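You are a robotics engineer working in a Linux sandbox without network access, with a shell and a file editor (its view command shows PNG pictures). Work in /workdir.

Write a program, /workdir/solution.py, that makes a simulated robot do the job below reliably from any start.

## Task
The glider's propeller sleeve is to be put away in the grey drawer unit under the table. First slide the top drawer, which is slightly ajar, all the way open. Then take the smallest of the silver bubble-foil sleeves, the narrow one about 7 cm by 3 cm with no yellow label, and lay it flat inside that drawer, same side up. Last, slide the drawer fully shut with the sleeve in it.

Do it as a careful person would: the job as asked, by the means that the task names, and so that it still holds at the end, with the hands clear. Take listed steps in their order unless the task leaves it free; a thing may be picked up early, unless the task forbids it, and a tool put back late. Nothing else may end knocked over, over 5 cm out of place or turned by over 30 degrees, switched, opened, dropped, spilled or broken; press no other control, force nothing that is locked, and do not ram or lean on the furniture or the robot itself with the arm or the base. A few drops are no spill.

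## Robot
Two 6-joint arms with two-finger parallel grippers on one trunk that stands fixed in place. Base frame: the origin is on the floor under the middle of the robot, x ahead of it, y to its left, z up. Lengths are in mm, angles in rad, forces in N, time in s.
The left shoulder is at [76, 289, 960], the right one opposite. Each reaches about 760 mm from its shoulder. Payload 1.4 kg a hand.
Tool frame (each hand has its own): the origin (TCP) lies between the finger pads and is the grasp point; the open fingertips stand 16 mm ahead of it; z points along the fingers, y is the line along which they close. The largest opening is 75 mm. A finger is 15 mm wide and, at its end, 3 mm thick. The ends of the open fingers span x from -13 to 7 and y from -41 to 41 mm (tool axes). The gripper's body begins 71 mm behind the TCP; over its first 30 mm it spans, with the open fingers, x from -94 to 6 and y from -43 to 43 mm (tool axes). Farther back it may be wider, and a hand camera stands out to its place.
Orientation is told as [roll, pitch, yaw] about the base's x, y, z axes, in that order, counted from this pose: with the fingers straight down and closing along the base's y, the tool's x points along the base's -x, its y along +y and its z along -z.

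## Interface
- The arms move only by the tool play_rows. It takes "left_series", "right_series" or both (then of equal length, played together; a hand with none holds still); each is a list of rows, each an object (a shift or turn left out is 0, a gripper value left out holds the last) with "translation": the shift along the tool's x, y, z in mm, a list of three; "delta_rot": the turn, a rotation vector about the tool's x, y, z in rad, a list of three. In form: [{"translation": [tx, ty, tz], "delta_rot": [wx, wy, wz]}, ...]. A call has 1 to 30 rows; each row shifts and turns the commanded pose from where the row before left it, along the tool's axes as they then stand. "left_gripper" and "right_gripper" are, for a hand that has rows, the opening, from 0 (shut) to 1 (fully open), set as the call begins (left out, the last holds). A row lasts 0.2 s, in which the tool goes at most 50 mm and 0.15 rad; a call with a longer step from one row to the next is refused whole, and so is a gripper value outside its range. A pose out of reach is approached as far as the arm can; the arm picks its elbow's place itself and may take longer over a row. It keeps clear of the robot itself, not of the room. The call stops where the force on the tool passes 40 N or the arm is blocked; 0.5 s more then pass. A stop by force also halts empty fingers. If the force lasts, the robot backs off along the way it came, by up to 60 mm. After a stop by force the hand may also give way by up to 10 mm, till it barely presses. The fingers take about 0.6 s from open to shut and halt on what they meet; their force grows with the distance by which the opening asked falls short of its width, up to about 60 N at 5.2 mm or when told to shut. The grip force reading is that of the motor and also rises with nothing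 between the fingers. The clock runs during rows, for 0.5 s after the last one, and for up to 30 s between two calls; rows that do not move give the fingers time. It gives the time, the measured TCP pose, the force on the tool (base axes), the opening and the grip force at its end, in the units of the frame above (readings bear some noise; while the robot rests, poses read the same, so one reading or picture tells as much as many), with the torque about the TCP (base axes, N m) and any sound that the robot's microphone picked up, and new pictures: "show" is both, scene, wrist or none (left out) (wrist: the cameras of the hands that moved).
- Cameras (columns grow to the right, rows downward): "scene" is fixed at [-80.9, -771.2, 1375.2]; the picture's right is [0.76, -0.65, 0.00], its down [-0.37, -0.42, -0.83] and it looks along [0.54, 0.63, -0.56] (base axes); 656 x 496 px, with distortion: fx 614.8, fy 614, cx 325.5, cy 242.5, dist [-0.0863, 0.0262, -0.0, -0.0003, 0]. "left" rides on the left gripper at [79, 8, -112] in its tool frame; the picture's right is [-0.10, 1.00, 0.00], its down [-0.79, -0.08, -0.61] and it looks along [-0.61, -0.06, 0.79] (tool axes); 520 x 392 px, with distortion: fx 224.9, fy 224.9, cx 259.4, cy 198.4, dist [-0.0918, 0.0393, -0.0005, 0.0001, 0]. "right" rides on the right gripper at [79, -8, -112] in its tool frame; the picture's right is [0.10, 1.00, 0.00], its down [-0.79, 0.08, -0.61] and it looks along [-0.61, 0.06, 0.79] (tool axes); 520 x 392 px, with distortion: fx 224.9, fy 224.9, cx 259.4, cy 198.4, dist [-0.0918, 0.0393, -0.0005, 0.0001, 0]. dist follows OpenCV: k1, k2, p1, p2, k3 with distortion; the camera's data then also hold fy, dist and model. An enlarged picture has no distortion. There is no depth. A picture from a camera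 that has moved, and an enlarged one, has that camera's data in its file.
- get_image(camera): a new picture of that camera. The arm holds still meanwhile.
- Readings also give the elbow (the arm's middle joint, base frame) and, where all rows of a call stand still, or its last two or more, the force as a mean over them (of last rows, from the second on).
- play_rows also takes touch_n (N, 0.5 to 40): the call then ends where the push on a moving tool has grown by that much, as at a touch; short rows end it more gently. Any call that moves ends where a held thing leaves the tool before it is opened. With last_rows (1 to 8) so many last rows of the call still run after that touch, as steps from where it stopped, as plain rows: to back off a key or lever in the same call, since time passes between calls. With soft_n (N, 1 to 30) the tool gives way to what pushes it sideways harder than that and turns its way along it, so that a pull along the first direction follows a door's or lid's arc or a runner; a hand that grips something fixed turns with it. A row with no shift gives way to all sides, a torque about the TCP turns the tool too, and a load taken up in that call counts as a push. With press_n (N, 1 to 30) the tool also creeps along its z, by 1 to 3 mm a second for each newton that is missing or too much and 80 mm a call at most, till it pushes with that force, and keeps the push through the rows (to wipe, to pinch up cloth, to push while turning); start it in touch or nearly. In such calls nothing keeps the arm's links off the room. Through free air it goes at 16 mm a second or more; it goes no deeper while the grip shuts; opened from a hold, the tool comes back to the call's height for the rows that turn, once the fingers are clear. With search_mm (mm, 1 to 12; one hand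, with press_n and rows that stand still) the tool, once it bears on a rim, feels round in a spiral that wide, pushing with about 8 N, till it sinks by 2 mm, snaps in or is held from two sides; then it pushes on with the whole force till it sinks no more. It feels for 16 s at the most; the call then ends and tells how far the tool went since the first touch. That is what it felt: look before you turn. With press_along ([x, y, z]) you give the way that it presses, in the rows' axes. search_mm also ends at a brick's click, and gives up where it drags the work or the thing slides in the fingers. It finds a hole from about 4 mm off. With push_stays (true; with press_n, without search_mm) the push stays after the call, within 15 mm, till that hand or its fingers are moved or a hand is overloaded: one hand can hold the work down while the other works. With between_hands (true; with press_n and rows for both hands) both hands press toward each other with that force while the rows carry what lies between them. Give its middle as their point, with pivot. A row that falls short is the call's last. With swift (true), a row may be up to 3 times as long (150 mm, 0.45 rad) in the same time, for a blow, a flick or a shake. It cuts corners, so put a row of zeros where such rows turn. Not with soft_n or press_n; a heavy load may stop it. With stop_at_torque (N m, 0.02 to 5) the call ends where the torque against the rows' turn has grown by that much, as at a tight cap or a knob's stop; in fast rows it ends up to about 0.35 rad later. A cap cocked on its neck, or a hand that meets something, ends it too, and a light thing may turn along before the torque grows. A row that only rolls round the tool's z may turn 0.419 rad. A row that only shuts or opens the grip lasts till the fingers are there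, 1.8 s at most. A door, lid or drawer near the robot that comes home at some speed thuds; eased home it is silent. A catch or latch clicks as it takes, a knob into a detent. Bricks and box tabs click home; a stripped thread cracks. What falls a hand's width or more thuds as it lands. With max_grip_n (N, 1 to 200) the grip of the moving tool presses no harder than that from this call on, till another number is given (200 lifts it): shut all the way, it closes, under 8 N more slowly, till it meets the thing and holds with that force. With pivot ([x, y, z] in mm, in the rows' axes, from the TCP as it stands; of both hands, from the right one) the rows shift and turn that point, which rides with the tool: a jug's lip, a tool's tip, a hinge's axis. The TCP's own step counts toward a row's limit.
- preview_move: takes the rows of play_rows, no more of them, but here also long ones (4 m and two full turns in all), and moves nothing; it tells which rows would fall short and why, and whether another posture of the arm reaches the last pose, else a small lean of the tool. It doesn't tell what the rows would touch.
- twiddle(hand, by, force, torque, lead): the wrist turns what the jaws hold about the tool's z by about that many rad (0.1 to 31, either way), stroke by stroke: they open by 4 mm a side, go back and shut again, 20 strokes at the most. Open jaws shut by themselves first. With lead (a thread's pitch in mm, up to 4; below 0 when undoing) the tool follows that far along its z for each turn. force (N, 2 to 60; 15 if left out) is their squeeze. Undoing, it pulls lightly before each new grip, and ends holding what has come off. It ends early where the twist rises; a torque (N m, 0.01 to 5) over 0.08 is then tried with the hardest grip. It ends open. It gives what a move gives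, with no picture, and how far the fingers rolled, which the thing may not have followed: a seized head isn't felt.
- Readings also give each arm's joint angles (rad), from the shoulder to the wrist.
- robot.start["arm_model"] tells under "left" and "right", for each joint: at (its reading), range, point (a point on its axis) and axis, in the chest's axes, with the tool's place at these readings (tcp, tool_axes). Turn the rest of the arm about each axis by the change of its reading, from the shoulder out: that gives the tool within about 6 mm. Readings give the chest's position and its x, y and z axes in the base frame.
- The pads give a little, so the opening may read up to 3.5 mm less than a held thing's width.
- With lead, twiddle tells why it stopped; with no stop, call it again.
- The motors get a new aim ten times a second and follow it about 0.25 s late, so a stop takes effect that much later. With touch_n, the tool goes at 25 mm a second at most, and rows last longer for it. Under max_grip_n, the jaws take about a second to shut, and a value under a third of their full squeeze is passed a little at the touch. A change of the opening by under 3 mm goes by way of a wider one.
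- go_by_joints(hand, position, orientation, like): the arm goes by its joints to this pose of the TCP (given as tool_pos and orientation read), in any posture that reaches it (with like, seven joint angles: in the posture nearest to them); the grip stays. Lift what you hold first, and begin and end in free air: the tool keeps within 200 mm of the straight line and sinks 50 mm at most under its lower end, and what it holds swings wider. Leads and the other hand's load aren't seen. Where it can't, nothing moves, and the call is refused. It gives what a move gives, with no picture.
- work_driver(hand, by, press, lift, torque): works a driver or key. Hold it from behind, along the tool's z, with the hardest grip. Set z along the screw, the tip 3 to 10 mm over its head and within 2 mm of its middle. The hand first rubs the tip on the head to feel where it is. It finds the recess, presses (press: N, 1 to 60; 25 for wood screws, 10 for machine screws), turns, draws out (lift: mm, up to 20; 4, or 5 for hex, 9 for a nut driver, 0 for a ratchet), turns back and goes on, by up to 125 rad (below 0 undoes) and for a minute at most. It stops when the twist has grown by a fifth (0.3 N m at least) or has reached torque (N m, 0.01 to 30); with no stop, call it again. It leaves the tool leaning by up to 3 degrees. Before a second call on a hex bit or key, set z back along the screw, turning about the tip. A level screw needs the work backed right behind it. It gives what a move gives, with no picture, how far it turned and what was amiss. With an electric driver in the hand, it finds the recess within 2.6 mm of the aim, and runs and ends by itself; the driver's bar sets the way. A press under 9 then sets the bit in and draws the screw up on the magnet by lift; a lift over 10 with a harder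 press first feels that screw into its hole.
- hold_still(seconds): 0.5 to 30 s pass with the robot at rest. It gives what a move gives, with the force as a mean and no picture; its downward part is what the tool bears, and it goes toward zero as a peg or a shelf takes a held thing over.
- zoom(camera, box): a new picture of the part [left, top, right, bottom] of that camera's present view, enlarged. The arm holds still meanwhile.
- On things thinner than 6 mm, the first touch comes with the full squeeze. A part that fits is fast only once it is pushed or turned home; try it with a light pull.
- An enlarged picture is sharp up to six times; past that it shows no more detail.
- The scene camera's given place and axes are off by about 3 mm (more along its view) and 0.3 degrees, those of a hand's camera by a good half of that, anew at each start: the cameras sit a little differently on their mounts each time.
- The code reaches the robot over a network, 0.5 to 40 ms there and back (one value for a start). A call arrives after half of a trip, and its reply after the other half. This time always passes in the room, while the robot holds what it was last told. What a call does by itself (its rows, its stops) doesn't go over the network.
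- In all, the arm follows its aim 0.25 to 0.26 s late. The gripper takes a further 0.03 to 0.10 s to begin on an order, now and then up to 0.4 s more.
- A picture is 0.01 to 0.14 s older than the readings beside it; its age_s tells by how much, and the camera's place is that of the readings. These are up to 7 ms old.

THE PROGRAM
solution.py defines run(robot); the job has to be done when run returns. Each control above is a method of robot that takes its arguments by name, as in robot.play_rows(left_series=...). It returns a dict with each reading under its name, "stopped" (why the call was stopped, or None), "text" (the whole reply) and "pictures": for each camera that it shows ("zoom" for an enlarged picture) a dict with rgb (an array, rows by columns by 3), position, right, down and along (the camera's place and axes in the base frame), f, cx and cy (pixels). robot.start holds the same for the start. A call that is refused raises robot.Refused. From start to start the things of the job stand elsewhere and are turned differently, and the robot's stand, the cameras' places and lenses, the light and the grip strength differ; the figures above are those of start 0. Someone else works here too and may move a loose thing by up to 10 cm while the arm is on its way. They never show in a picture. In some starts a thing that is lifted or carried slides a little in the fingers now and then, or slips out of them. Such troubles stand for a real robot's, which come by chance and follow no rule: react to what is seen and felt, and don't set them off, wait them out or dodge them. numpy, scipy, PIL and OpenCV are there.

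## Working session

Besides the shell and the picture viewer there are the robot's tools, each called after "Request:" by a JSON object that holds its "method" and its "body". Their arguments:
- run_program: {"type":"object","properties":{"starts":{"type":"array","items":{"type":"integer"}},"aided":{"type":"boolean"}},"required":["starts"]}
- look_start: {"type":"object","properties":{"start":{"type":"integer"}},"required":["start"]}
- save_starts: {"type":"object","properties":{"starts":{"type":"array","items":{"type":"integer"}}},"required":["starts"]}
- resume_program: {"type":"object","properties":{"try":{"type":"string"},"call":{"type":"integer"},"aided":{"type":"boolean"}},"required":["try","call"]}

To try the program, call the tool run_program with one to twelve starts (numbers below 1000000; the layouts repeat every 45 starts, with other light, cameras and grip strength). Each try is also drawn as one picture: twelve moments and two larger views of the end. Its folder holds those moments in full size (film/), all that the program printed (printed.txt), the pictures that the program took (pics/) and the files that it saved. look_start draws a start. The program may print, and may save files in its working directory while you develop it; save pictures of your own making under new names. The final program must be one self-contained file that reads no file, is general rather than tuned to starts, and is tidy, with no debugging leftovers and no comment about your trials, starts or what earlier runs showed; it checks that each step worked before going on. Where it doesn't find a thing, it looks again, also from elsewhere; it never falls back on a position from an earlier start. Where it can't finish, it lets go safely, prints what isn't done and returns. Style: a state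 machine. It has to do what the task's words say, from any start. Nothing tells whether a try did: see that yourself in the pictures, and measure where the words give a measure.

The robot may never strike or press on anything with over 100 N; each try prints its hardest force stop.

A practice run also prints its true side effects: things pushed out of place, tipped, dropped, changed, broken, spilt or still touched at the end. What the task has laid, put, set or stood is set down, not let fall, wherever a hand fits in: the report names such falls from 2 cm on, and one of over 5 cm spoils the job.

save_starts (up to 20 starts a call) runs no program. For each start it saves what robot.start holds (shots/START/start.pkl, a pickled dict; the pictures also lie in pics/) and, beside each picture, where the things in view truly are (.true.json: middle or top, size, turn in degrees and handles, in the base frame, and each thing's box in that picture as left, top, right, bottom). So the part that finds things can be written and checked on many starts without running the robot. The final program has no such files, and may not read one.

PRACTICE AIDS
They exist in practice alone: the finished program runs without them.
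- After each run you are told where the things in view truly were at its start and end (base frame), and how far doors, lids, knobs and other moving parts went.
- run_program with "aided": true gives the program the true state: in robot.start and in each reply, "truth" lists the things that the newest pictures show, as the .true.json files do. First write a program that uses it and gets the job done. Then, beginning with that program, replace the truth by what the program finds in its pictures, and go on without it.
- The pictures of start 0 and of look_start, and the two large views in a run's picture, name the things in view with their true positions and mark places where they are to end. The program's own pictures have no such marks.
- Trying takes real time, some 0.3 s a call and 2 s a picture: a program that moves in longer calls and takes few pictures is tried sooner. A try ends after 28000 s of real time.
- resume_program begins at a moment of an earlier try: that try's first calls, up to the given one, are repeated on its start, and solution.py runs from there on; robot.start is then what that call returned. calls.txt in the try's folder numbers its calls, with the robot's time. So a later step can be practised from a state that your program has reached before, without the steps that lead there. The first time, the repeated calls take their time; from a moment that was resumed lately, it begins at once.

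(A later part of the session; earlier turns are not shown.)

View /tmp/m1.png

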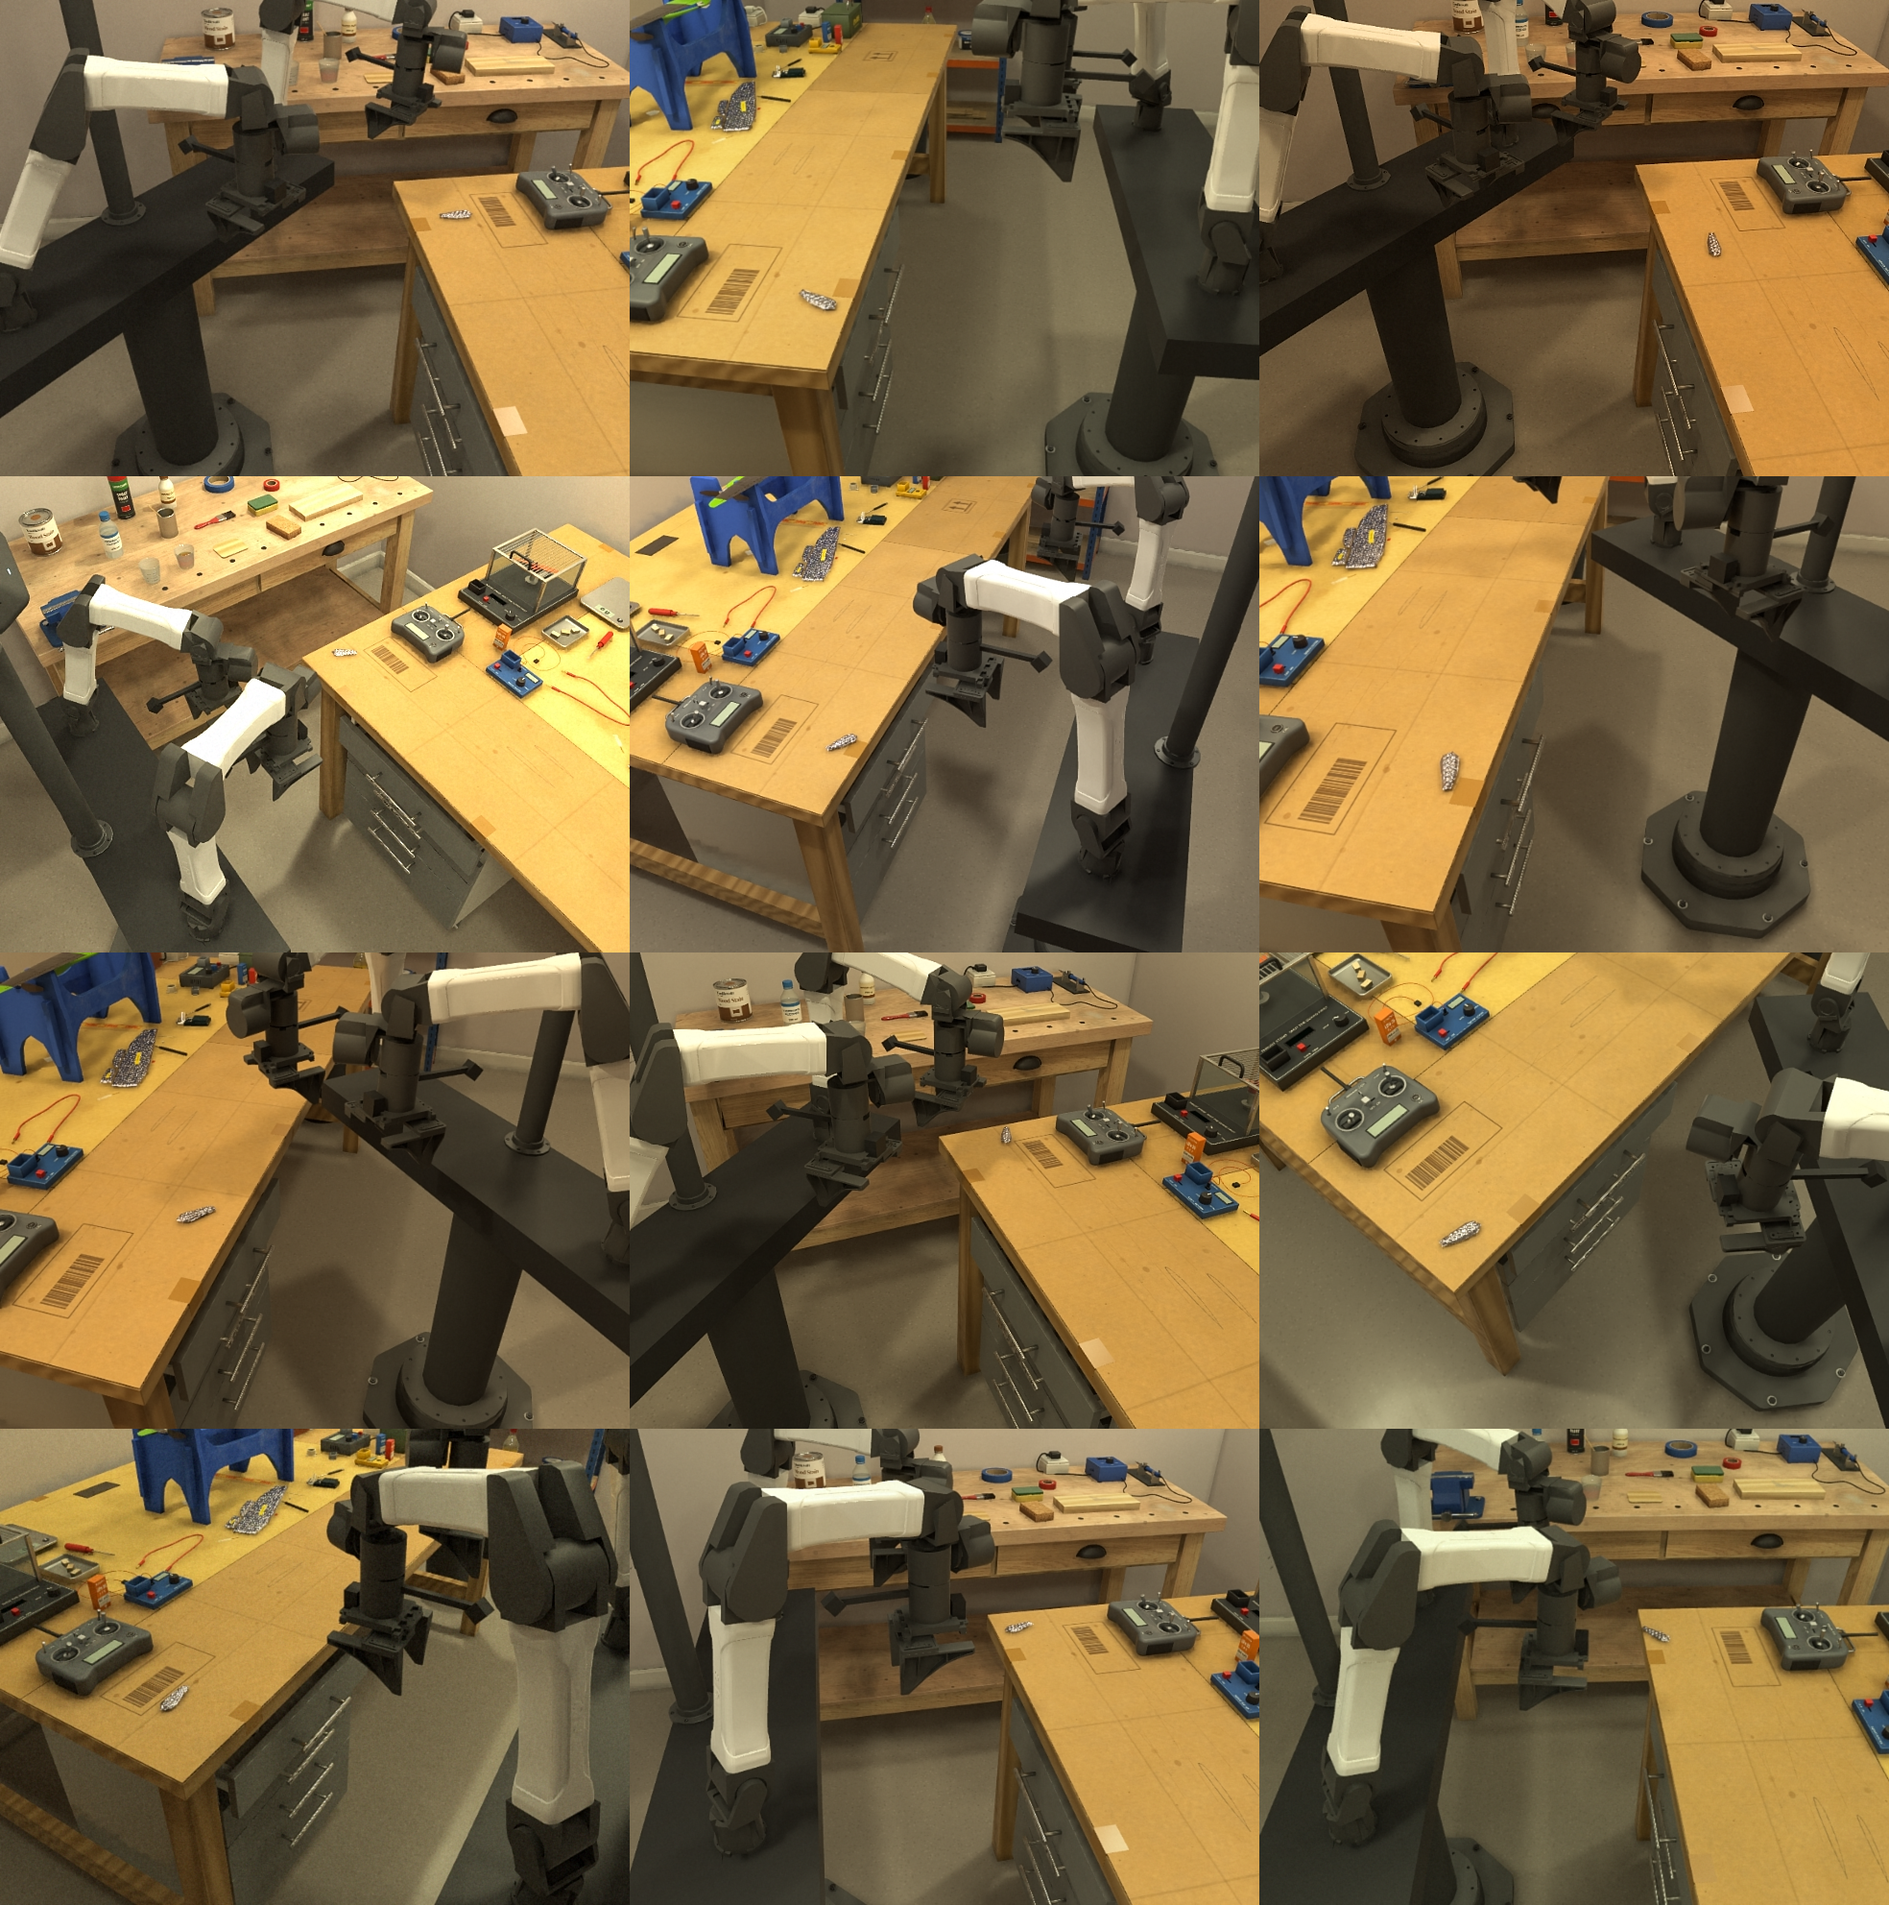

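```bash
mkdir -p /workdir/dev && cd /workdir/dev && cat > util.py <<'EOF'
import pickle, json, numpy as np, cv2
from PIL import Image
np.set_printoptions(precision=1, suppress=True, linewidth=160)
def load(s):
    d=pickle.load(open(f'/workdir/shots/{s}/start.pkl','rb'))
    T={}
    for c in ['left','right','scene']:
        for th in json.load(open(f'/workdir/shots/{s}/pics/000_{c}.true.json'))['things']: T[th['name']]=th
    D=T['top table drawer unit drawer']; S=T['padded propeller sleeve']
    a=-np.array(D['axis']); yaw=np.radians(round(np.degrees(np.arctan2(a[1],a[0]))))
    R=np.array([[np.cos(yaw),-np.sin(yaw),0],[np.sin(yaw),np.cos(yaw),0],[0,0,1]])
    o=np.array(D['handles'][0]); o[2]=0
    return d,R,o,S,T
def proj(c,P):
    P=np.asarray(P,float)-np.asarray(c['position'])
    x=P@np.asarray(c['right']); y=P@np.asarray(c['down']); z=P@np.asarray(c['along'])
    x=x/z;y=y/z
    k=c.get('dist')
    if k is not None:
        r2=x*x+y*y; g=1+k[0]*r2+k[1]*r2*r2+k[4]*r2**3
        x,y=x*g+2*k[2]*x*y+k[3]*(r2+2*x*x), y*g+k[2]*(r2+2*y*y)+2*k[3]*x*y
    return np.stack([c['f']*x+c['cx'],c.get('fy',c['f'])*y+c['cy']],-1)
def ray(c,uv):
    K=np.array([[c['f'],0,c['cx']],[0,c.get('fy',c['f']),c['cy']],[0,0,1.]])
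    k=c.get('dist'); k=np.zeros(5) if k is None else np.asarray(k,float)
    n=cv2.undistortPoints(np.asarray(uv,float).reshape(-1,1,2),K,k).reshape(-1,2)
    return n[:,:1]*np.asarray(c['right'])+n[:,1:]*np.asarray(c['down'])+np.asarray(c['along'])
def hit(c,uv,z):
    r=ray(c,uv); p=np.asarray(c['position'])
    return p+r*((z-p[2])/r[:,2:])
def rectify(c,O,U,V,w,h,img=None):
    j,i=np.meshgrid(np.arange(w),np.arange(h))
    P=O+j[...,None]*U+i[...,None]*V
    uv=proj(c,P).astype(np.float32)
    return cv2.remap(c['rgb'] if img is None else img,uv[...,0],uv[...,1],cv2.INTER_CUBIC)
def grid(im,x0,dx,y0,dy,step=50):
    im=im.copy(); h,w=im.shape[:2]
    for v in range(-3000,3000,step):
        j=int(round((v-x0)/dx))
        if 0<=j<w: cv2.line(im,(j,0),(j,8),(0,255,255)); cv2.putText(im,str(v),(j-12,20),0,0.35,(0,255,255)); im[::6,j]=(0,255,255)
        i=int(round((v-y0)/dy))
        if 0<=i<h: cv2.line(im,(0,i),(8,i),(0,255,255)); cv2.putText(im,str(v),(10,i+4),0,0.35,(0,255,255)); im[i,::6]=(0,255,255)
    return im
EOF
cat > geo1.py <<'EOF'
from util import *
ims=[];top=[]
for s in range(45):
    d,R,o,S,T=load(s); c=d['pictures']['scene']
    im=rectify(c,o+R@np.array([800,550,800.]),R@np.array([0,-1.5,0]),R@np.array([-1.5,0,0]),900,640).astype(float)
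    im[im.sum(2)==0]=np.nan
    top.append(im)
med=np.nan_to_num(np.nanmedian(np.array(top),0)).astype(np.uint8)
Image.fromarray(grid(med,550,-1.5,800,-1.5,100)).save('/tmp/top.png')
EOF
python3 geo1.py 2>/dev/null
```

```text
(no output)
```

View /tmp/top.png

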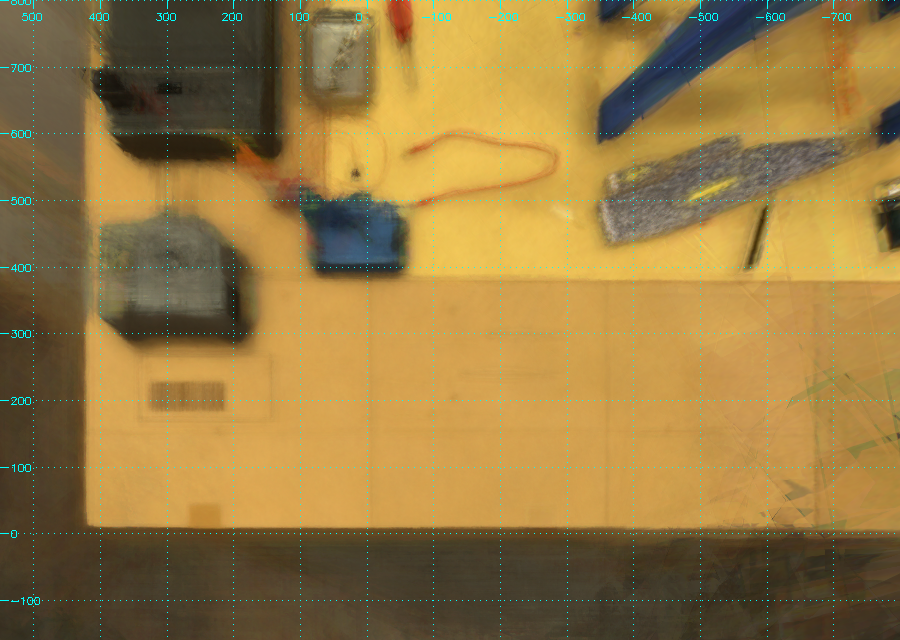

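```bash
cd /workdir/dev && cat > geo2.py <<'EOF'
from util import *
out=[]
for X in (0,30):
  top=[]
  for s in range(45):
    d,R,o,S,T=load(s); c=d['pictures']['scene']
    cp=R.T@(c['position']-o)
    if X==0: print(s,cp,end=';')
    if cp[0]>-450: continue
    im=rectify(c,o+R@np.array([X,450,850.]),R@np.array([0,-1.,0]),R@np.array([0,0,-1.]),800,700).astype(float)
    im[im.sum(2)==0]=np.nan
    top.append(im)
  med=np.nan_to_num(np.nanmedian(np.array(top),0))
  med=(255*(med/255)**0.6).astype(np.uint8)
  out.append(grid(med,450,-1,850,-1,50))
Image.fromarray(np.hstack(out)).save('/tmp/front.png')
out=[]
for Z in (860,893):
  top=[]
  for s in range(45):
    d,R,o,S,T=load(s); c=d['pictures']['scene']
    im=rectify(c,np.array([300,600,Z]),np.array([0,-1.5,0]),np.array([-1.5,0,0]),800,450).astype(float)
    im[im.sum(2)==0]=np.nan
    top.append(im)
  med=np.nan_to_num(np.nanmedian(np.array(top),0))
  med=(255*(med/255)**0.6).astype(np.uint8)
  out.append(grid(med,600,-1.5,300,-1.5,100))
Image.fromarray(np.hstack(out)).save('/tmp/plat.png')
EOF
python3 geo2.py 2>/dev/null
```

```text
0 [-682.9 -631.2 1375.2];1 [-763.   365.6 1471.4];2 [-620.1  815.9 1407.9];3 [-379.9 -673.9 1567.4];4 [-516.7  558.3 1567.4];5 [-375.3 -570.2 1664.5];6 [-231.3  713.  1712. ];7 [-439.  -763.3 1393.8];8 [-572.8 -695.3 1421.1];9 [-206.9 -598.9 1705.5];10 [-293.9 -513.4 1733.9];11 [-410.2  628.5 1588.1];12 [-317.2 -748.1 1521.8];13 [-208.2  965.2 1384.1];14 [-280.6 -766.5 1513.9];15 [-675.6 -557.6 1969.3];16 [-436.5  998.3 1668.9];17 [-203.4  734.6 1381.7];18 [-324.4  804.1 1459.5];19 [-377.9 -714.3 1509.6];20 [-347.1  557.  1665.9];21 [-464.2  832.  1443.1];22 [-323.  -767.1 1492.9];23 [-183.2 -724.7 1593.5];24 [-557.3 -917.4 1736.9];25 [ -384.  -1110.7  1587.3];26 [-324.2 -760.1 1993.1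];27 [-397.1 -760.8 1441.1];28 [-460.5 -772.3 1403.6];29 [-365.9 -518.2 1680.1];30 [-341.1 -785.2 1430.4];31 [-467.1  604.1 1552.5];32 [-278.5  811.2 1504.3];33 [-455.3  805.5 1394.3];34 [-144.3 -877.2 1368.9];35 [-187.9  736.  1538.1];36 [-189.3  766.1 1582. ];37 [-587.5 -617.3 1502.3];38 [-786.5 -483.9 1934.1];39 [-442.8 -806.5 1389.7];40 [-361.8 -447.2 1747.6];41 [-354.6 -738.1 1528.3];42 [-410.1 -455.  1705.8];43 [-509.1 -779.1 1921.5];44 [-646.4 -432.8 1567.6];
```

View /tmp/front.png

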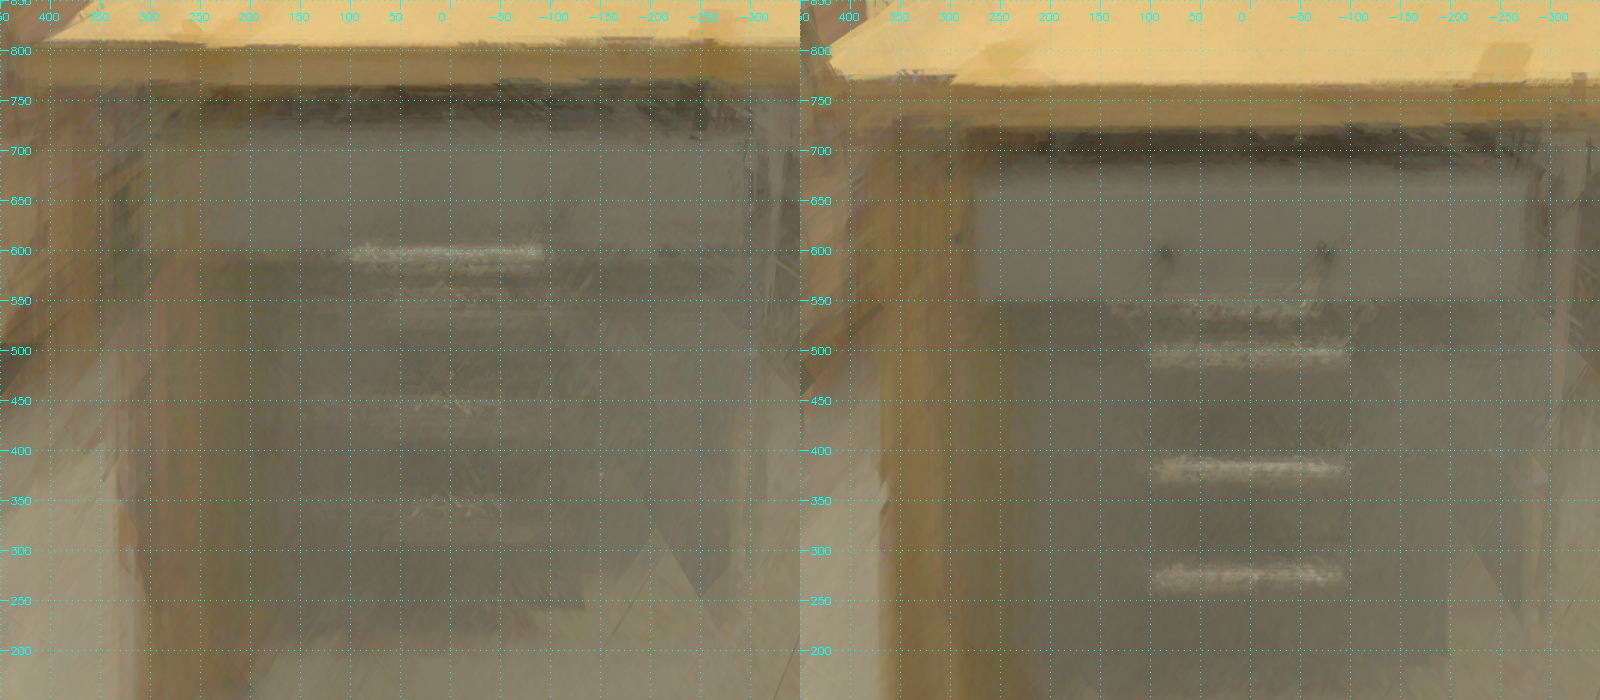

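View /tmp/plat.png

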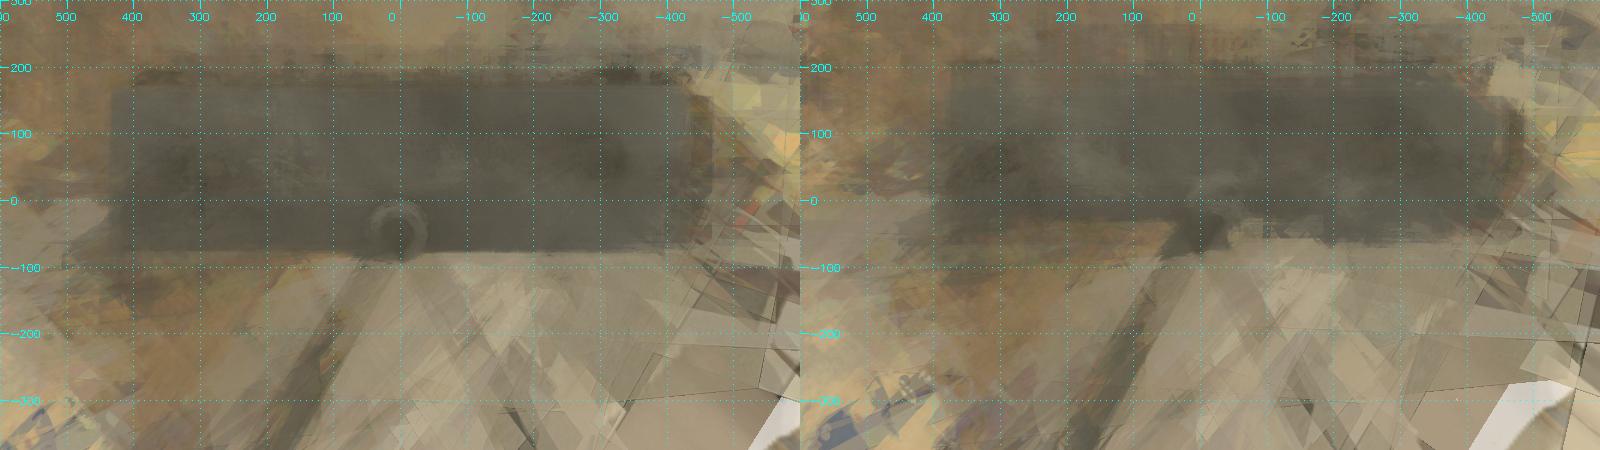

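```bash
cd /workdir/dev && cat > kin.py <<'EOF'
import numpy as np
from scipy.spatial.transform import Rotation as Rot
DOWN=np.diag([-1.,1.,-1.])
def rpy2R(o): return Rot.from_euler('xyz',o).as_matrix()@DOWN
def R2rpy(R): return Rot.from_matrix(R@DOWN).as_euler('xyz')
L1,L2,BEND,L4,L5,OFF=264.,252.2,0.2401,73.7,166.3,44.2
LO=np.array([-2.583,-1.536,0.035,-1.536,0.035,-2.059]); HI=np.array([3.019,2.059,3.054,1.536,3.107,2.059])
def base(hand): return np.array([60.,300. if hand=='left' else -300.,960.])
def ik(hand,p,R):
    """batch: p (N,3), R (N,3,3) -> q (N,6), slack(mm of reach left), points"""
    x,z=R[...,0],R[...,2]
    w5=p-OFF*x-L5*z
    b=base(hand); d=w5-b
    az=np.arctan2(d[...,1],d[...,0])
    e=np.stack([np.cos(az),np.sin(az),0*az],-1); n=np.stack([-np.sin(az),np.cos(az),0*az],-1)
    up=np.array([0,0,1.])
    a4=np.arctan2((z*e).sum(-1),z[...,2])
    a4=np.where(a4<-0.5,a4+2*np.pi,a4)
    side=np.arcsin(np.clip((z*n).sum(-1),-1,1))
    d4=np.sin(a4)[...,None]*e+np.cos(a4)[...,None]*up
    w4=w5-L4*d4
    sh=b+20*e
    r=((w4-sh)*e).sum(-1); h=w4[...,2]-960
    D=np.hypot(r,h)
    bend=np.arccos(np.clip((D*D-L1*L1-L2*L2)/(2*L1*L2),-1,1))
    q2=np.arctan2(r,h)-np.arctan2(L2*np.sin(bend),L1+L2*np.cos(bend))
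    q3=bend+BEND
    q4=a4-q2-q3
    ax5=np.cross(n,d4)  # tool x at q6=0
    q6=np.arctan2((np.cross(ax5,x)*z).sum(-1),(ax5*x).sum(-1))
    s=1 if hand=='right' else -1
    q=np.stack([s*az,q2,q3,q4,np.pi/2+side,s*q6],-1)
    el=sh+L1*(np.sin(q2)[...,None]*e+np.cos(q2)[...,None]*up)
    return q,L1+L2-D,dict(sh=sh,el=el,w4=w4,w5=w5,n=n,d4=d4,ax5=ax5)
if __name__=='__main__':
    from util import *
    np.set_printoptions(precision=3)
    for s in (0,1,4):
        d=load(s)[0]
        for h in ('left','right'):
            q,sl,P=ik(h,np.array(d[h+'_tool_pos']),rpy2R(d[h+'_orientation']))
            print(h,q,np.delete(d[h+'_joint angles'],2),P['el'],d[h+'_elbow'])
EOF
python3 kin.py
cat > /workdir/solution.py <<'EOF'
import numpy as np
def run(robot):
    def P(tag,r): print(tag, r['text'].replace('\n',' | '))
    z=[{"translation":[0,0,0]}]
    P('still',robot.play_rows(right_series=z*2))
    for i in range(3):
        P('x-30',robot.play_rows(right_series=[{"translation":[-30,0,0]}]))
    P('still',robot.play_rows(right_series=z*2))
    for i in range(4):
        P('z1',robot.play_rows(right_series=[{"translation":[0,0,-2]}]))
    P('prev',robot.preview_move(right_series=[{"translation":[-600,0,0]}]))
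    P('prev',robot.preview_move(right_series=[{"translation":[0,0,300]},{"translation":[200,0,0]}]))
    P('prev',robot.preview_move(right_series=[{"translation":[-50,0,0]}]))
    print(robot.preview_move(right_series=[{"translation":[0,0,300]},{"translation":[200,0,0]}]).keys())
    r=robot.zoom(camera='scene',box=[280,60,560,340])
    print(r.keys(), {k:(v if k!='rgb' else v.shape) for k,v in r['pictures']['zoom'].items()})
    r=robot.go_by_joints(hand='right',position=[420,-250,900],orientation=[0,-0.5,0.3])
    P('goby',r)
    P('still',robot.play_rows(right_series=z*2,right_gripper=0,show='both'))
    r=robot.zoom(camera='right',box=[160,100,360,300])
    print(r.keys(), {k:(v if k!='rgb' else v.shape) for k,v in r['pictures']['zoom'].items()})
    print(dir(robot))
EOF
```

```text
left [0.602 0.376 1.434 1.328 1.564 0.597] [0.6   0.374 1.435 1.326 1.564 0.595] [ 156.406  233.824 1205.561] [156.1, 234.1, 1206.1]
right [-0.629  0.076  1.593  1.465  1.561 -0.624] [-0.628  0.077  1.592  1.466  1.581 -0.625] [  92.488 -323.635 1223.228] [91.9, -323.9, 1223.2]
left [0.743 0.247 1.457 1.447 1.566 0.739] [0.744 0.248 1.454 1.449 1.567 0.74 ] [ 122.289  242.785 1215.98 ] [122.0, 243.0, 1215.9]
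right [0.205 0.128 1.748 1.259 1.576 0.205] [0.204 0.126 1.749 1.258 1.564 0.204] [ 112.565 -289.077 1221.842] [112.0, -289.1, 1222.1]
left [0.545 0.276 1.569 1.29  1.563 0.54 ] [0.545 0.274 1.569 1.292 1.562 0.541] [ 138.512  252.394 1214.044] [138.1, 253.0, 1214.0]
right [-0.675  0.088  1.802  1.259  1.562 -0.674] [-0.674  0.087  1.803  1.26   1.58  -0.675] [  93.81  -327.035 1222.971] [93.8, -326.9, 1223.1]
```

Request:
{"method": "run_program", "body": {"starts": [0], "aided": true}}

```text
start 0: the program ran to its end; ended at 10 s after 17 calls; force stops 0; side effects: none; picture: runs/005_start0/film.png
truly, at the start (base frame, mm): top table drawer unit drawer middle [837.0, -140.0, 588.0], slid to 40.0 (shut 0.0, open 445.0); padded propeller sleeve middle [661.0, 233.0, 804.0], turned -7.0 degrees
truly, at the end (base frame, mm): top table drawer unit drawer middle [837.0, -140.0, 588.0], slid to 40.0 (shut 0.0, open 445.0); padded propeller sleeve middle [661.0, 233.0, 804.0], turned -7.0 degrees
truly, parts that move: top table drawer unit drawer slides from 0 (shut) to 445 (open) mm: 40 at the start, 40 to 40 on the way, 40 at the end
, 'cx': 158.0, 'cy': 327.4, 'age_s': 0.108, 'rgb': (502, 656, 3)}
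goby time_s: 8.8 | left_tool_pos: [320.4, 90.0, 965.9] | left_orientation: [-0.008, 0.0, -0.005] | left_ft_force: [-0.2, 0.8, -0.4] | left_moment: [0.0, -0.02, 0.01] | left_grip_width: 75.0 | left_finger_force: 0.0 | left_joint angles: [0.6, 0.374, 0.0, 1.435, 1.326, 1.564, 0.595] | left_elbow: [156.1, 234.1, 1206.1] | right_tool_pos: [422.9, -251.2, 899.9] | right_orientation: [-0.002, -0.498, 0.302] | right_ft_force: [5.6, -0.6, 1.3] | right_moment: [-0.1, 0.03, -0.04] | right_grip_width: 75.0 | right_finger_force: 0.0 | right_joint angles: [0.113, 0.134, 0.0, 2.039, 0.478, 1.484, -0.166] | right_elbow: [115.1, -293.9, 1221.9] | chest position: [0.1, -0.1, 960.0] | chest axes: [[1.0, 0.0, 0.0], [0.0, 1.0, 0.0], [0.0, 0.0, 1.0]]
still time_s: 10.1 | left_tool_pos: [320.4, 89.9, 965.9] | left_orientation: [-0.008, 0.0, -0.005] | left_ft_force: [0.4, 0.0, 0.9] | left_mean force: [-0.24, 0.14, -0.16] | left_moment: [-0.02, -0.02, 0.01] | left_grip_width: 75.0 | left_finger_force: 0.1 | left_joint angles: [0.6, 0.374, 0.0, 1.435, 1.326, 1.564, 0.595] | left_elbow: [156.1, 234.1, 1206.1] | right_tool_pos: [421.2, -250.5, 898.7] | right_orientation: [0.002, -0.494, 0.3] | right_ft_force: [3.8, 0.3, 0.1] | right_mean force: [4.67, 0.43, 0.33] | right_moment: [-0.05, -0.01, 0.0] | right_grip_width: 0.0 | right_finger_force: 43.5 | right_joint angles: [0.115, 0.133, 0.0, 2.046, 0.476, 1.482, -0.162] | right_elbow: [115.1, -293.9, 1221.9] | right joints allow a turn about the tool's z of: [2.269, -1.92] | chest position: [0.1, -0.1, 960.0] | chest axes: [[1.0, 0.0, 0.0], [0.0, 1.0, 0.0], [0.0, 0.0, 1.0]]
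dict_keys(['stopped', 'text', '1.90 times; it has an f, cx and cy of its own', 'truth', 'pictures']) {'position': array([ 305.6, -294.8,  959.8]), 'right': array([-0.3769,  0.925 , -0.0464]), 'down': array([0.3616, 0.1931, 0.9121]), 'along': array([ 0.8527,  0.3271, -0.4072]), 'f': 426.3, 'cx': 258.8, 'cy': 192.3, 'age_s': 0.118, 'rgb': (392, 520, 3)}
['Refused', '__class__', '__delattr__', '__dict__', '__dir__', '__doc__', '__eq__', '__firstlineno__', '__format__', '__ge__', '__getattr__', '__getattribute__', '__getstate__', '__gt__', '__hash__', '__init__', '__init_subclass__', '__le__', '__lt__', '__module__', '__ne__', '__new__', '__reduce__', '__reduce_ex__', '__repr__', '__setattr__', '__sizeof__', '__static_attributes__', '__str__', '__subclasshook__', '__weakref__', '_answer', '_n', 'start']
```

```bash
cd /workdir/runs/005_start0 && ls . pics film && cat calls.txt | cut -c1-150 | head -20; python3 - <<'EOF'
import re
for l in open('printed.txt'):
    parts=l.strip().split(' | ')
    print(' | '.join(p for p in parts if not p.startswith(('left','chest','right_elbow','right_grip','right_finger','right_moment')))[:700])
EOF
```

```text
.:
calls.txt
film
film.png
pics
printed.txt
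solution.py

film:
00_0s.png
01_0s.png
02_5s.png
03_5s.png
04_5s.png
05_5s.png
06_10s.png
07_10s.png
08_10s.png
09_10s.png
10_10s.png
11_10s.png

pics:
000_left.json
000_left.png
000_right.json
000_right.png
000_scene.json
000_scene.png
015_zoom.json
015_zoom.png
017_right.json
017_right.png
017_scene.json
017_scene.png
018_zoom.json
018_zoom.png
1 0.9 s play_rows
2 1.7 s play_rows
3 2.6 s play_rows
4 3.4 s play_rows
5 4.3 s play_rows
6 5.1 s play_rows
7 5.8 s play_rows
8 6.6 s play_rows
9 7.3 s play_rows
10 7.3 s preview_move
11 7.4 s preview_move
12 7.4 s preview_move
13 7.5 s preview_move
14 7.5 s zoom
15 8.8 s go_by_joints
16 10.1 s play_rows
17 10.2 s zoom
still time_s: 0.9 | right_tool_pos: [250.7, -472.6, 1018.8] | right_orientation: [-0.014, 0.002, -0.005] | right_ft_force: [-0.3, 0.2, 0.5] | right_mean force: [0.17, -0.44, 0.38] | right_joint angles: [-0.628, 0.077, 0.0, 1.592, 1.466, 1.581, -0.625] | right joints allow a turn about the tool's z of: [2.793, -1.396]
x-30 time_s: 1.7 | right_tool_pos: [279.4, -473.6, 1018.2] | right_orientation: [-0.014, -0.001, -0.003] | right_ft_force: [-4.4, 1.3, -2.9] | right_joint angles: [-0.578, 0.169, 0.0, 1.489, 1.477, 1.581, -0.576] | right joints allow a turn about the tool's z of: [2.793, -1.396]
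x-30 time_s: 2.6 | right_tool_pos: [310.5, -473.5, 1017.9] | right_orientation: [-0.014, -0.003, -0.003] | right_ft_force: [-6.8, 3.1, -4.1] | right_joint angles: [-0.527, 0.272, 0.0, 1.361, 1.497, 1.581, -0.525] | right joints allow a turn about the tool's z of: [2.618, -1.571]
x-30 time_s: 3.4 | right_tool_pos: [341.6, -472.9, 1016.5] | right_orientation: [-0.014, -0.007, -0.001] | right_ft_force: [-7.3, 3.2, -4.9] | right_joint angles: [-0.485, 0.384, 0.0, 1.216, 1.527, 1.58, -0.482] | right joints allow a turn about the tool's z of: [0.0, -1.571]
still time_s: 4.3 | right_tool_pos: [341.7, -473.0, 1016.5] | right_orientation: [-0.014, -0.007, -0.001] | right_ft_force: [-5.8, 2.4, -2.6] | right_mean force: [-5.14, 1.84, -3.0] | right_joint angles: [-0.485, 0.384, 0.0, 1.216, 1.527, 1.58, -0.482] | right joints allow a turn about the tool's z of: [0.0, -1.571]
z1 time_s: 5.1 | right_tool_pos: [341.2, -473.1, 1017.6] | right_orientation: [-0.014, -0.007, -0.003] | right_ft_force: [0.7, -0.7, 1.0] | right_joint angles: [-0.487, 0.384, 0.0, 1.216, 1.531, 1.58, -0.483] | right joints allow a turn about the tool's z of: [0.0, -1.571]
z1 time_s: 5.8 | right_tool_pos: [341.2, -473.1, 1017.5] | right_orientation: [-0.014, -0.007, -0.003] | right_ft_force: [-0.3, 0.0, 0.0] | right_joint angles: [-0.485, 0.384, 0.0, 1.215, 1.531, 1.58, -0.483] | right hand out of reach, approached as far as the arm can: row 1 (row 1: joint 4 at its end (1 is at the shoulder); short by 5.0 mm and 0.0 rad) | right joints allow a turn about the tool's z of: [2.618, -1.571]
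z1 time_s: 6.6 | right_tool_pos: [341.1, -473.0, 1017.6] | right_orientation: [-0.014, -0.007, -0.003] | right_ft_force: [0.9, -0.5, -0.1] | right_joint angles: [-0.485, 0.384, 0.0, 1.216, 1.531, 1.58, -0.482] | right joints allow a turn about the tool's z of: [0.0, -1.571]
z1 time_s: 7.3 | right_tool_pos: [340.7, -473.0, 1017.5] | right_orientation: [-0.014, -0.007, -0.003] | right_ft_force: [4.0, -2.8, 2.5] | right_joint angles: [-0.487, 0.382, 0.0, 1.218, 1.529, 1.58, -0.483] | right joints allow a turn about the tool's z of: [0.0, -1.571]
prev right hand would fall short: row 1 (row 1: joint 4 at its end (1 is at the shoulder); short by 601.0 mm and 0.0 rad; no clear posture reaches the last pose from here)
prev every row is in reach
prev right hand would fall short: row 1 (row 1: joint 4 at its end (1 is at the shoulder); short by 51.0 mm and 0.0 rad; no clear posture reaches the last pose from here; it does with the tool turned by [-0.262, 0.0, 0.0] rad about the base axes)
dict_keys(['stopped', 'text', 'every row is in reach', 'truth', 'pictures'])
dict_keys(['stopped', 'text', '1.76 times; it has an f, cx and cy of its own', 'truth', 'pictures']) {'position': array([ -80.9, -771.2, 1375.2]), 'right': array([ 0.7567, -0.6537,  0.    ]), 'down': array([-0.3655, -0.423 , -0.8291]), 'along': array([ 0.542 ,  0.6274, -0.5591]), 'f': 1080.1, 'cx': 158.0, 'cy': 327.4, 'age_s': 0.108, 'rgb': (502, 656, 3)}
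goby time_s: 8.8 | right_tool_pos: [422.9, -251.2, 899.9] | right_orientation: [-0.002, -0.498, 0.302] | right_ft_force: [5.6, -0.6, 1.3] | right_joint angles: [0.113, 0.134, 0.0, 2.039, 0.478, 1.484, -0.166]
still time_s: 10.1 | right_tool_pos: [421.2, -250.5, 898.7] | right_orientation: [0.002, -0.494, 0.3] | right_ft_force: [3.8, 0.3, 0.1] | right_mean force: [4.67, 0.43, 0.33] | right_joint angles: [0.115, 0.133, 0.0, 2.046, 0.476, 1.482, -0.162] | right joints allow a turn about the tool's z of: [2.269, -1.92]
dict_keys(['stopped', 'text', '1.90 times; it has an f, cx and cy of its own', 'truth', 'pictures']) {'position': array([ 305.6, -294.8,  959.8]), 'right': array([-0.3769,  0.925 , -0.0464]), 'down': array([0.3616, 0.1931, 0.9121]), 'along': array([ 0.8527,  0.3271, -0.4072]), 'f': 426.3, 'cx': 258.8, 'cy': 192.3, 'age_s': 0.118, 'rgb': (392, 520, 3)}
['Refused', '__class__', '__delattr__', '__dict__', '__dir__', '__doc__', '__eq__', '__firstlineno__', '__format__', '__ge__', '__getattr__', '__getattribute__', '__getstate__', '__gt__', '__hash__', '__init__', '__init_subclass__', '__le__', '__lt__', '__module__', '__ne__', '__new__', '__reduce__', '__reduce_ex__', '__repr__', '__setattr__', '__sizeof__', '__static_attributes__', '__str__', '__subclasshook__', '__weakref__', '_answer', '_n', 'start']
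```

```bash
cd /workdir/runs/005_start0/pics && python3 -c "
from PIL import Image
W=Image.new('RGB',(1312,900))
W.paste(Image.open('015_zoom.png').point(lambda v:255*(v/255)**0.6),(0,0));W.paste(Image.open('017_scene.png').point(lambda v:255*(v/255)**0.6),(656,0));W.paste(Image.open('017_right.png'),(0,505));W.paste(Image.open('018_zoom.png'),(656,505));W.save('/tmp/a.png')"
```

```text
(no output)
```

View /tmp/a.png

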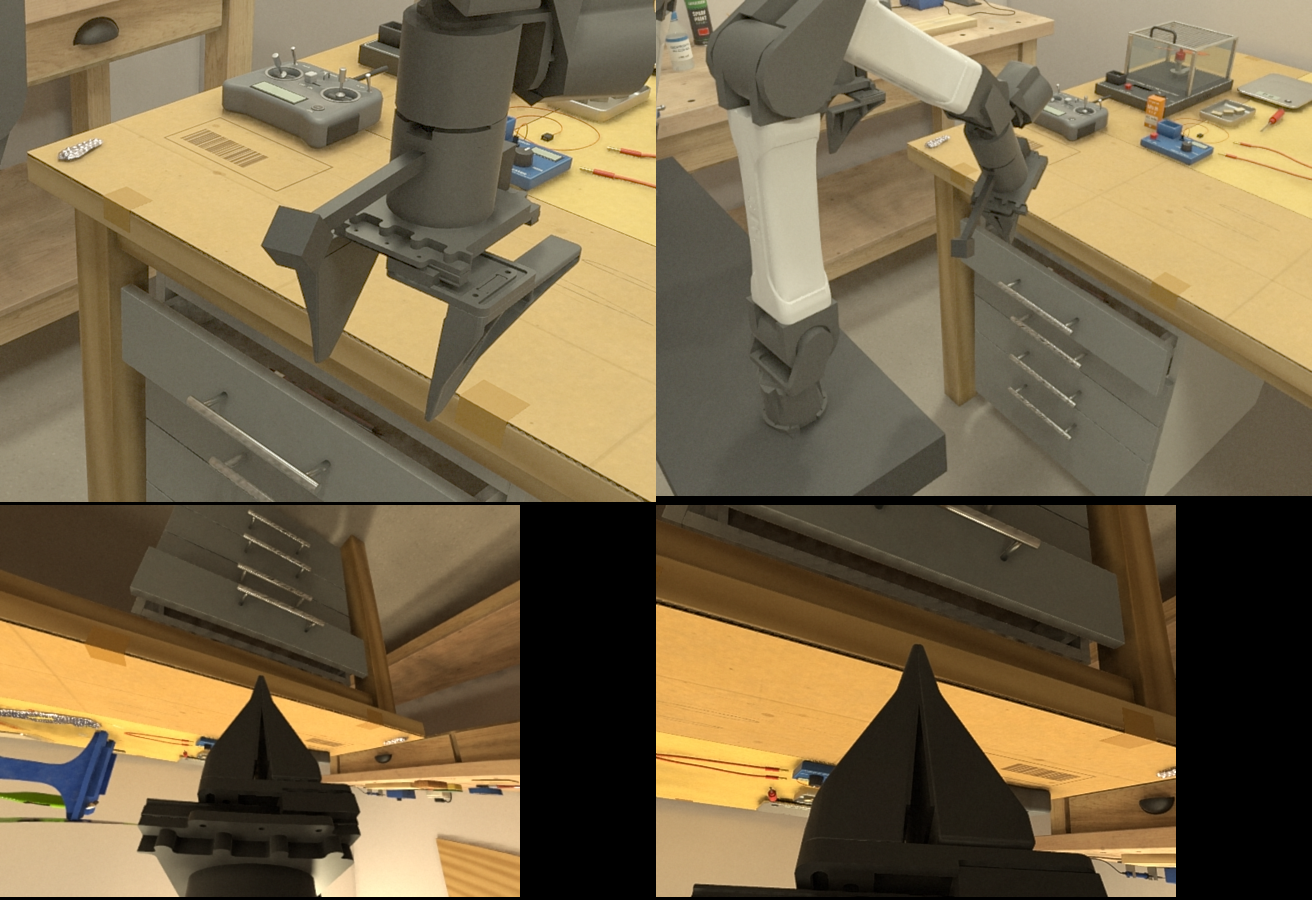

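```bash
cd /workdir/dev && sed '/^if __name__/,$d' kin.py > k0.py && cat > mot.py <<'EOF'
def unit(v): v=np.asarray(v,float); return v/np.linalg.norm(v)
def frame(z,x):
    z=unit(z); x=unit(np.asarray(x,float)-np.dot(x,z)*z); return np.column_stack([x,np.cross(z,x),z])
class Arm:
    def __init__(s,robot,hand):
        s.robot=robot; s.hand=hand; s.take(robot.start); s.cp,s.cR=s.p.copy(),s.R.copy()
    def take(s,r):
        s.r=r; s.p=np.array(r[s.hand+'_tool_pos']); s.R=rpy2R(r[s.hand+'_orientation'])
    def log(s,tag):
        r=s.r; h=s.hand
        extra=[l for l in r['text'].split('\n') if not l.startswith(('left_','right_','chest','time_s','truth')) and 'allow a turn' not in l]
        print(f"{tag} t={r['time_s']} p={s.p} err={np.round(s.p-s.cp,1)} rot={np.round(Rot.from_matrix(s.R@s.cR.T).as_rotvec()*57.3,1)} F={r[h+'_ft_force']} w={r[h+'_grip_width']} gf={r[h+'_finger_force']} q={np.delete(r[h+'_joint angles'],2)} stop={r['stopped']} {extra}")
    def rows(s,poses,mm=40,rad=0.12):
        out=[]; p0,R0=s.cp,s.cR
        for p1,R1 in poses:
            p1=np.asarray(p1,float); w=Rot.from_matrix(R0.T@R1).as_rotvec()
            n=max(1,int(np.ceil(max(np.linalg.norm(p1-p0)/mm,np.linalg.norm(w)/rad))))
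            R=R0
            for i in range(n):
                out.append(dict(translation=(R.T@(p1-p0)/n).tolist(),delta_rot=(w/n).tolist())); R=R@Rot.from_rotvec(w/n).as_matrix()
            p0,R0=p1,R1
        return out
    def move(s,poses,grip=None,mm=40,rad=0.12,tag='mv',**kw):
        rows=s.rows(poses,mm,rad)
        if grip is not None: kw[s.hand+'_gripper']=grip
        for i in range(0,len(rows),30):
            s.take(s.robot.play_rows(**{s.hand+'_series':rows[i:i+30]},**kw))
            if s.r['stopped']: break
        s.cp,s.cR=np.asarray(poses[-1][0],float),poses[-1][1]
        s.log(tag)
        if s.r['stopped']: s.cp,s.cR=s.p.copy(),s.R.copy()
        return s.r
    def still(s,grip=None,n=1,tag='still',**kw): return s.move([(s.cp,s.cR)]*n,grip,tag=tag,**kw)
    def goj(s,p,R,tag='goj'):
        s.take(s.robot.go_by_joints(hand=s.hand,position=list(map(float,p)),orientation=R2rpy(R).tolist())); s.cp,s.cR=np.asarray(p,float),R; s.log(tag)
def drawer_now(r):
    return [t['now'] for t in r.get('truth',[]) if 'unit drawer' in t['name']]
np.set_printoptions(precision=2,suppress=True,linewidth=200)
EOF
cat > e1.py <<'EOF'
def run(robot):
    A=Arm(robot,'right'); B=Arm(robot,'left')
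    B.goj([300,400,1000],rpy2R([0,-0.3,0.3]))
    c=robot.start['pictures']['scene']
    def snap():
        q=A.p-90*A.R[:,2]-20*A.R[:,0]-c['position']; u=c['cx']+c['f']*(q@c['right'])/(q@c['along']); v=c['cy']+c['f']*(q@c['down'])/(q@c['along'])
        robot.zoom(camera='scene',box=[max(0,int(u-150)),max(0,int(v-150)),min(656,int(u+150)),min(496,int(v+150))]); print('SNAP',A.p.tolist(),A.R.tolist())
    p=np.array([420,-330,820.]); v=unit(p+[0,0,60]-c['position'])
    z=unit(np.array([0,0,-1.])+v[2]*v)
    z=-z if z[2]>0 else z
    print(z)
    z=frame(v,[0,0,-1])[:,0]
    for x in (np.cross(v,z),-v):
        R=frame(z,x); print(ik('right',p,R)[:2])
    z=np.array([0,0,-1.]); vh=unit([v[0],v[1],0])
    A.goj(p,frame(z,np.cross(vh,z))); snap()
    A.still(0); snap()
    A.goj(p,frame(z,-vh)); snap()
    A.still(1); snap()
    h=np.array([602,-140,601.]); a=np.radians(45); z=np.array([np.cos(a),0,-np.sin(a)])
    for sg in (1,-1): print(ik('right',h,frame(z,[0,sg,0]))[:2])
    R=frame(z,[0,1,0])
    A.goj(h-100*z,R); A.still(0.5,show='both')
    A.move([(h-40*z,R)],show='both')
    A.move([(h-4*z,R)],mm=10,show='both'); print(drawer_now(A.r))
    robot.zoom(camera='scene',box=[300,230,450,380])
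    A.still(0,max_grip_n=30,show='both'); print(drawer_now(A.r))
    for k in range(4):
        A.move([(A.cp+[-40,0,0],R)],mm=15,show='scene'); print(drawer_now(A.r))
    A.still(0.4)
    A.move([(A.cp-50*z,R)],show='both')
    A.move([(A.cp+[0,0,200],R)],show='both')
    A.goj([520,-140,820],rpy2R([0,0.4,0])); A.still(1,show='both')
EOF
cat k0.py mot.py e1.py > ../solution.py
```

```text
(no output)
```

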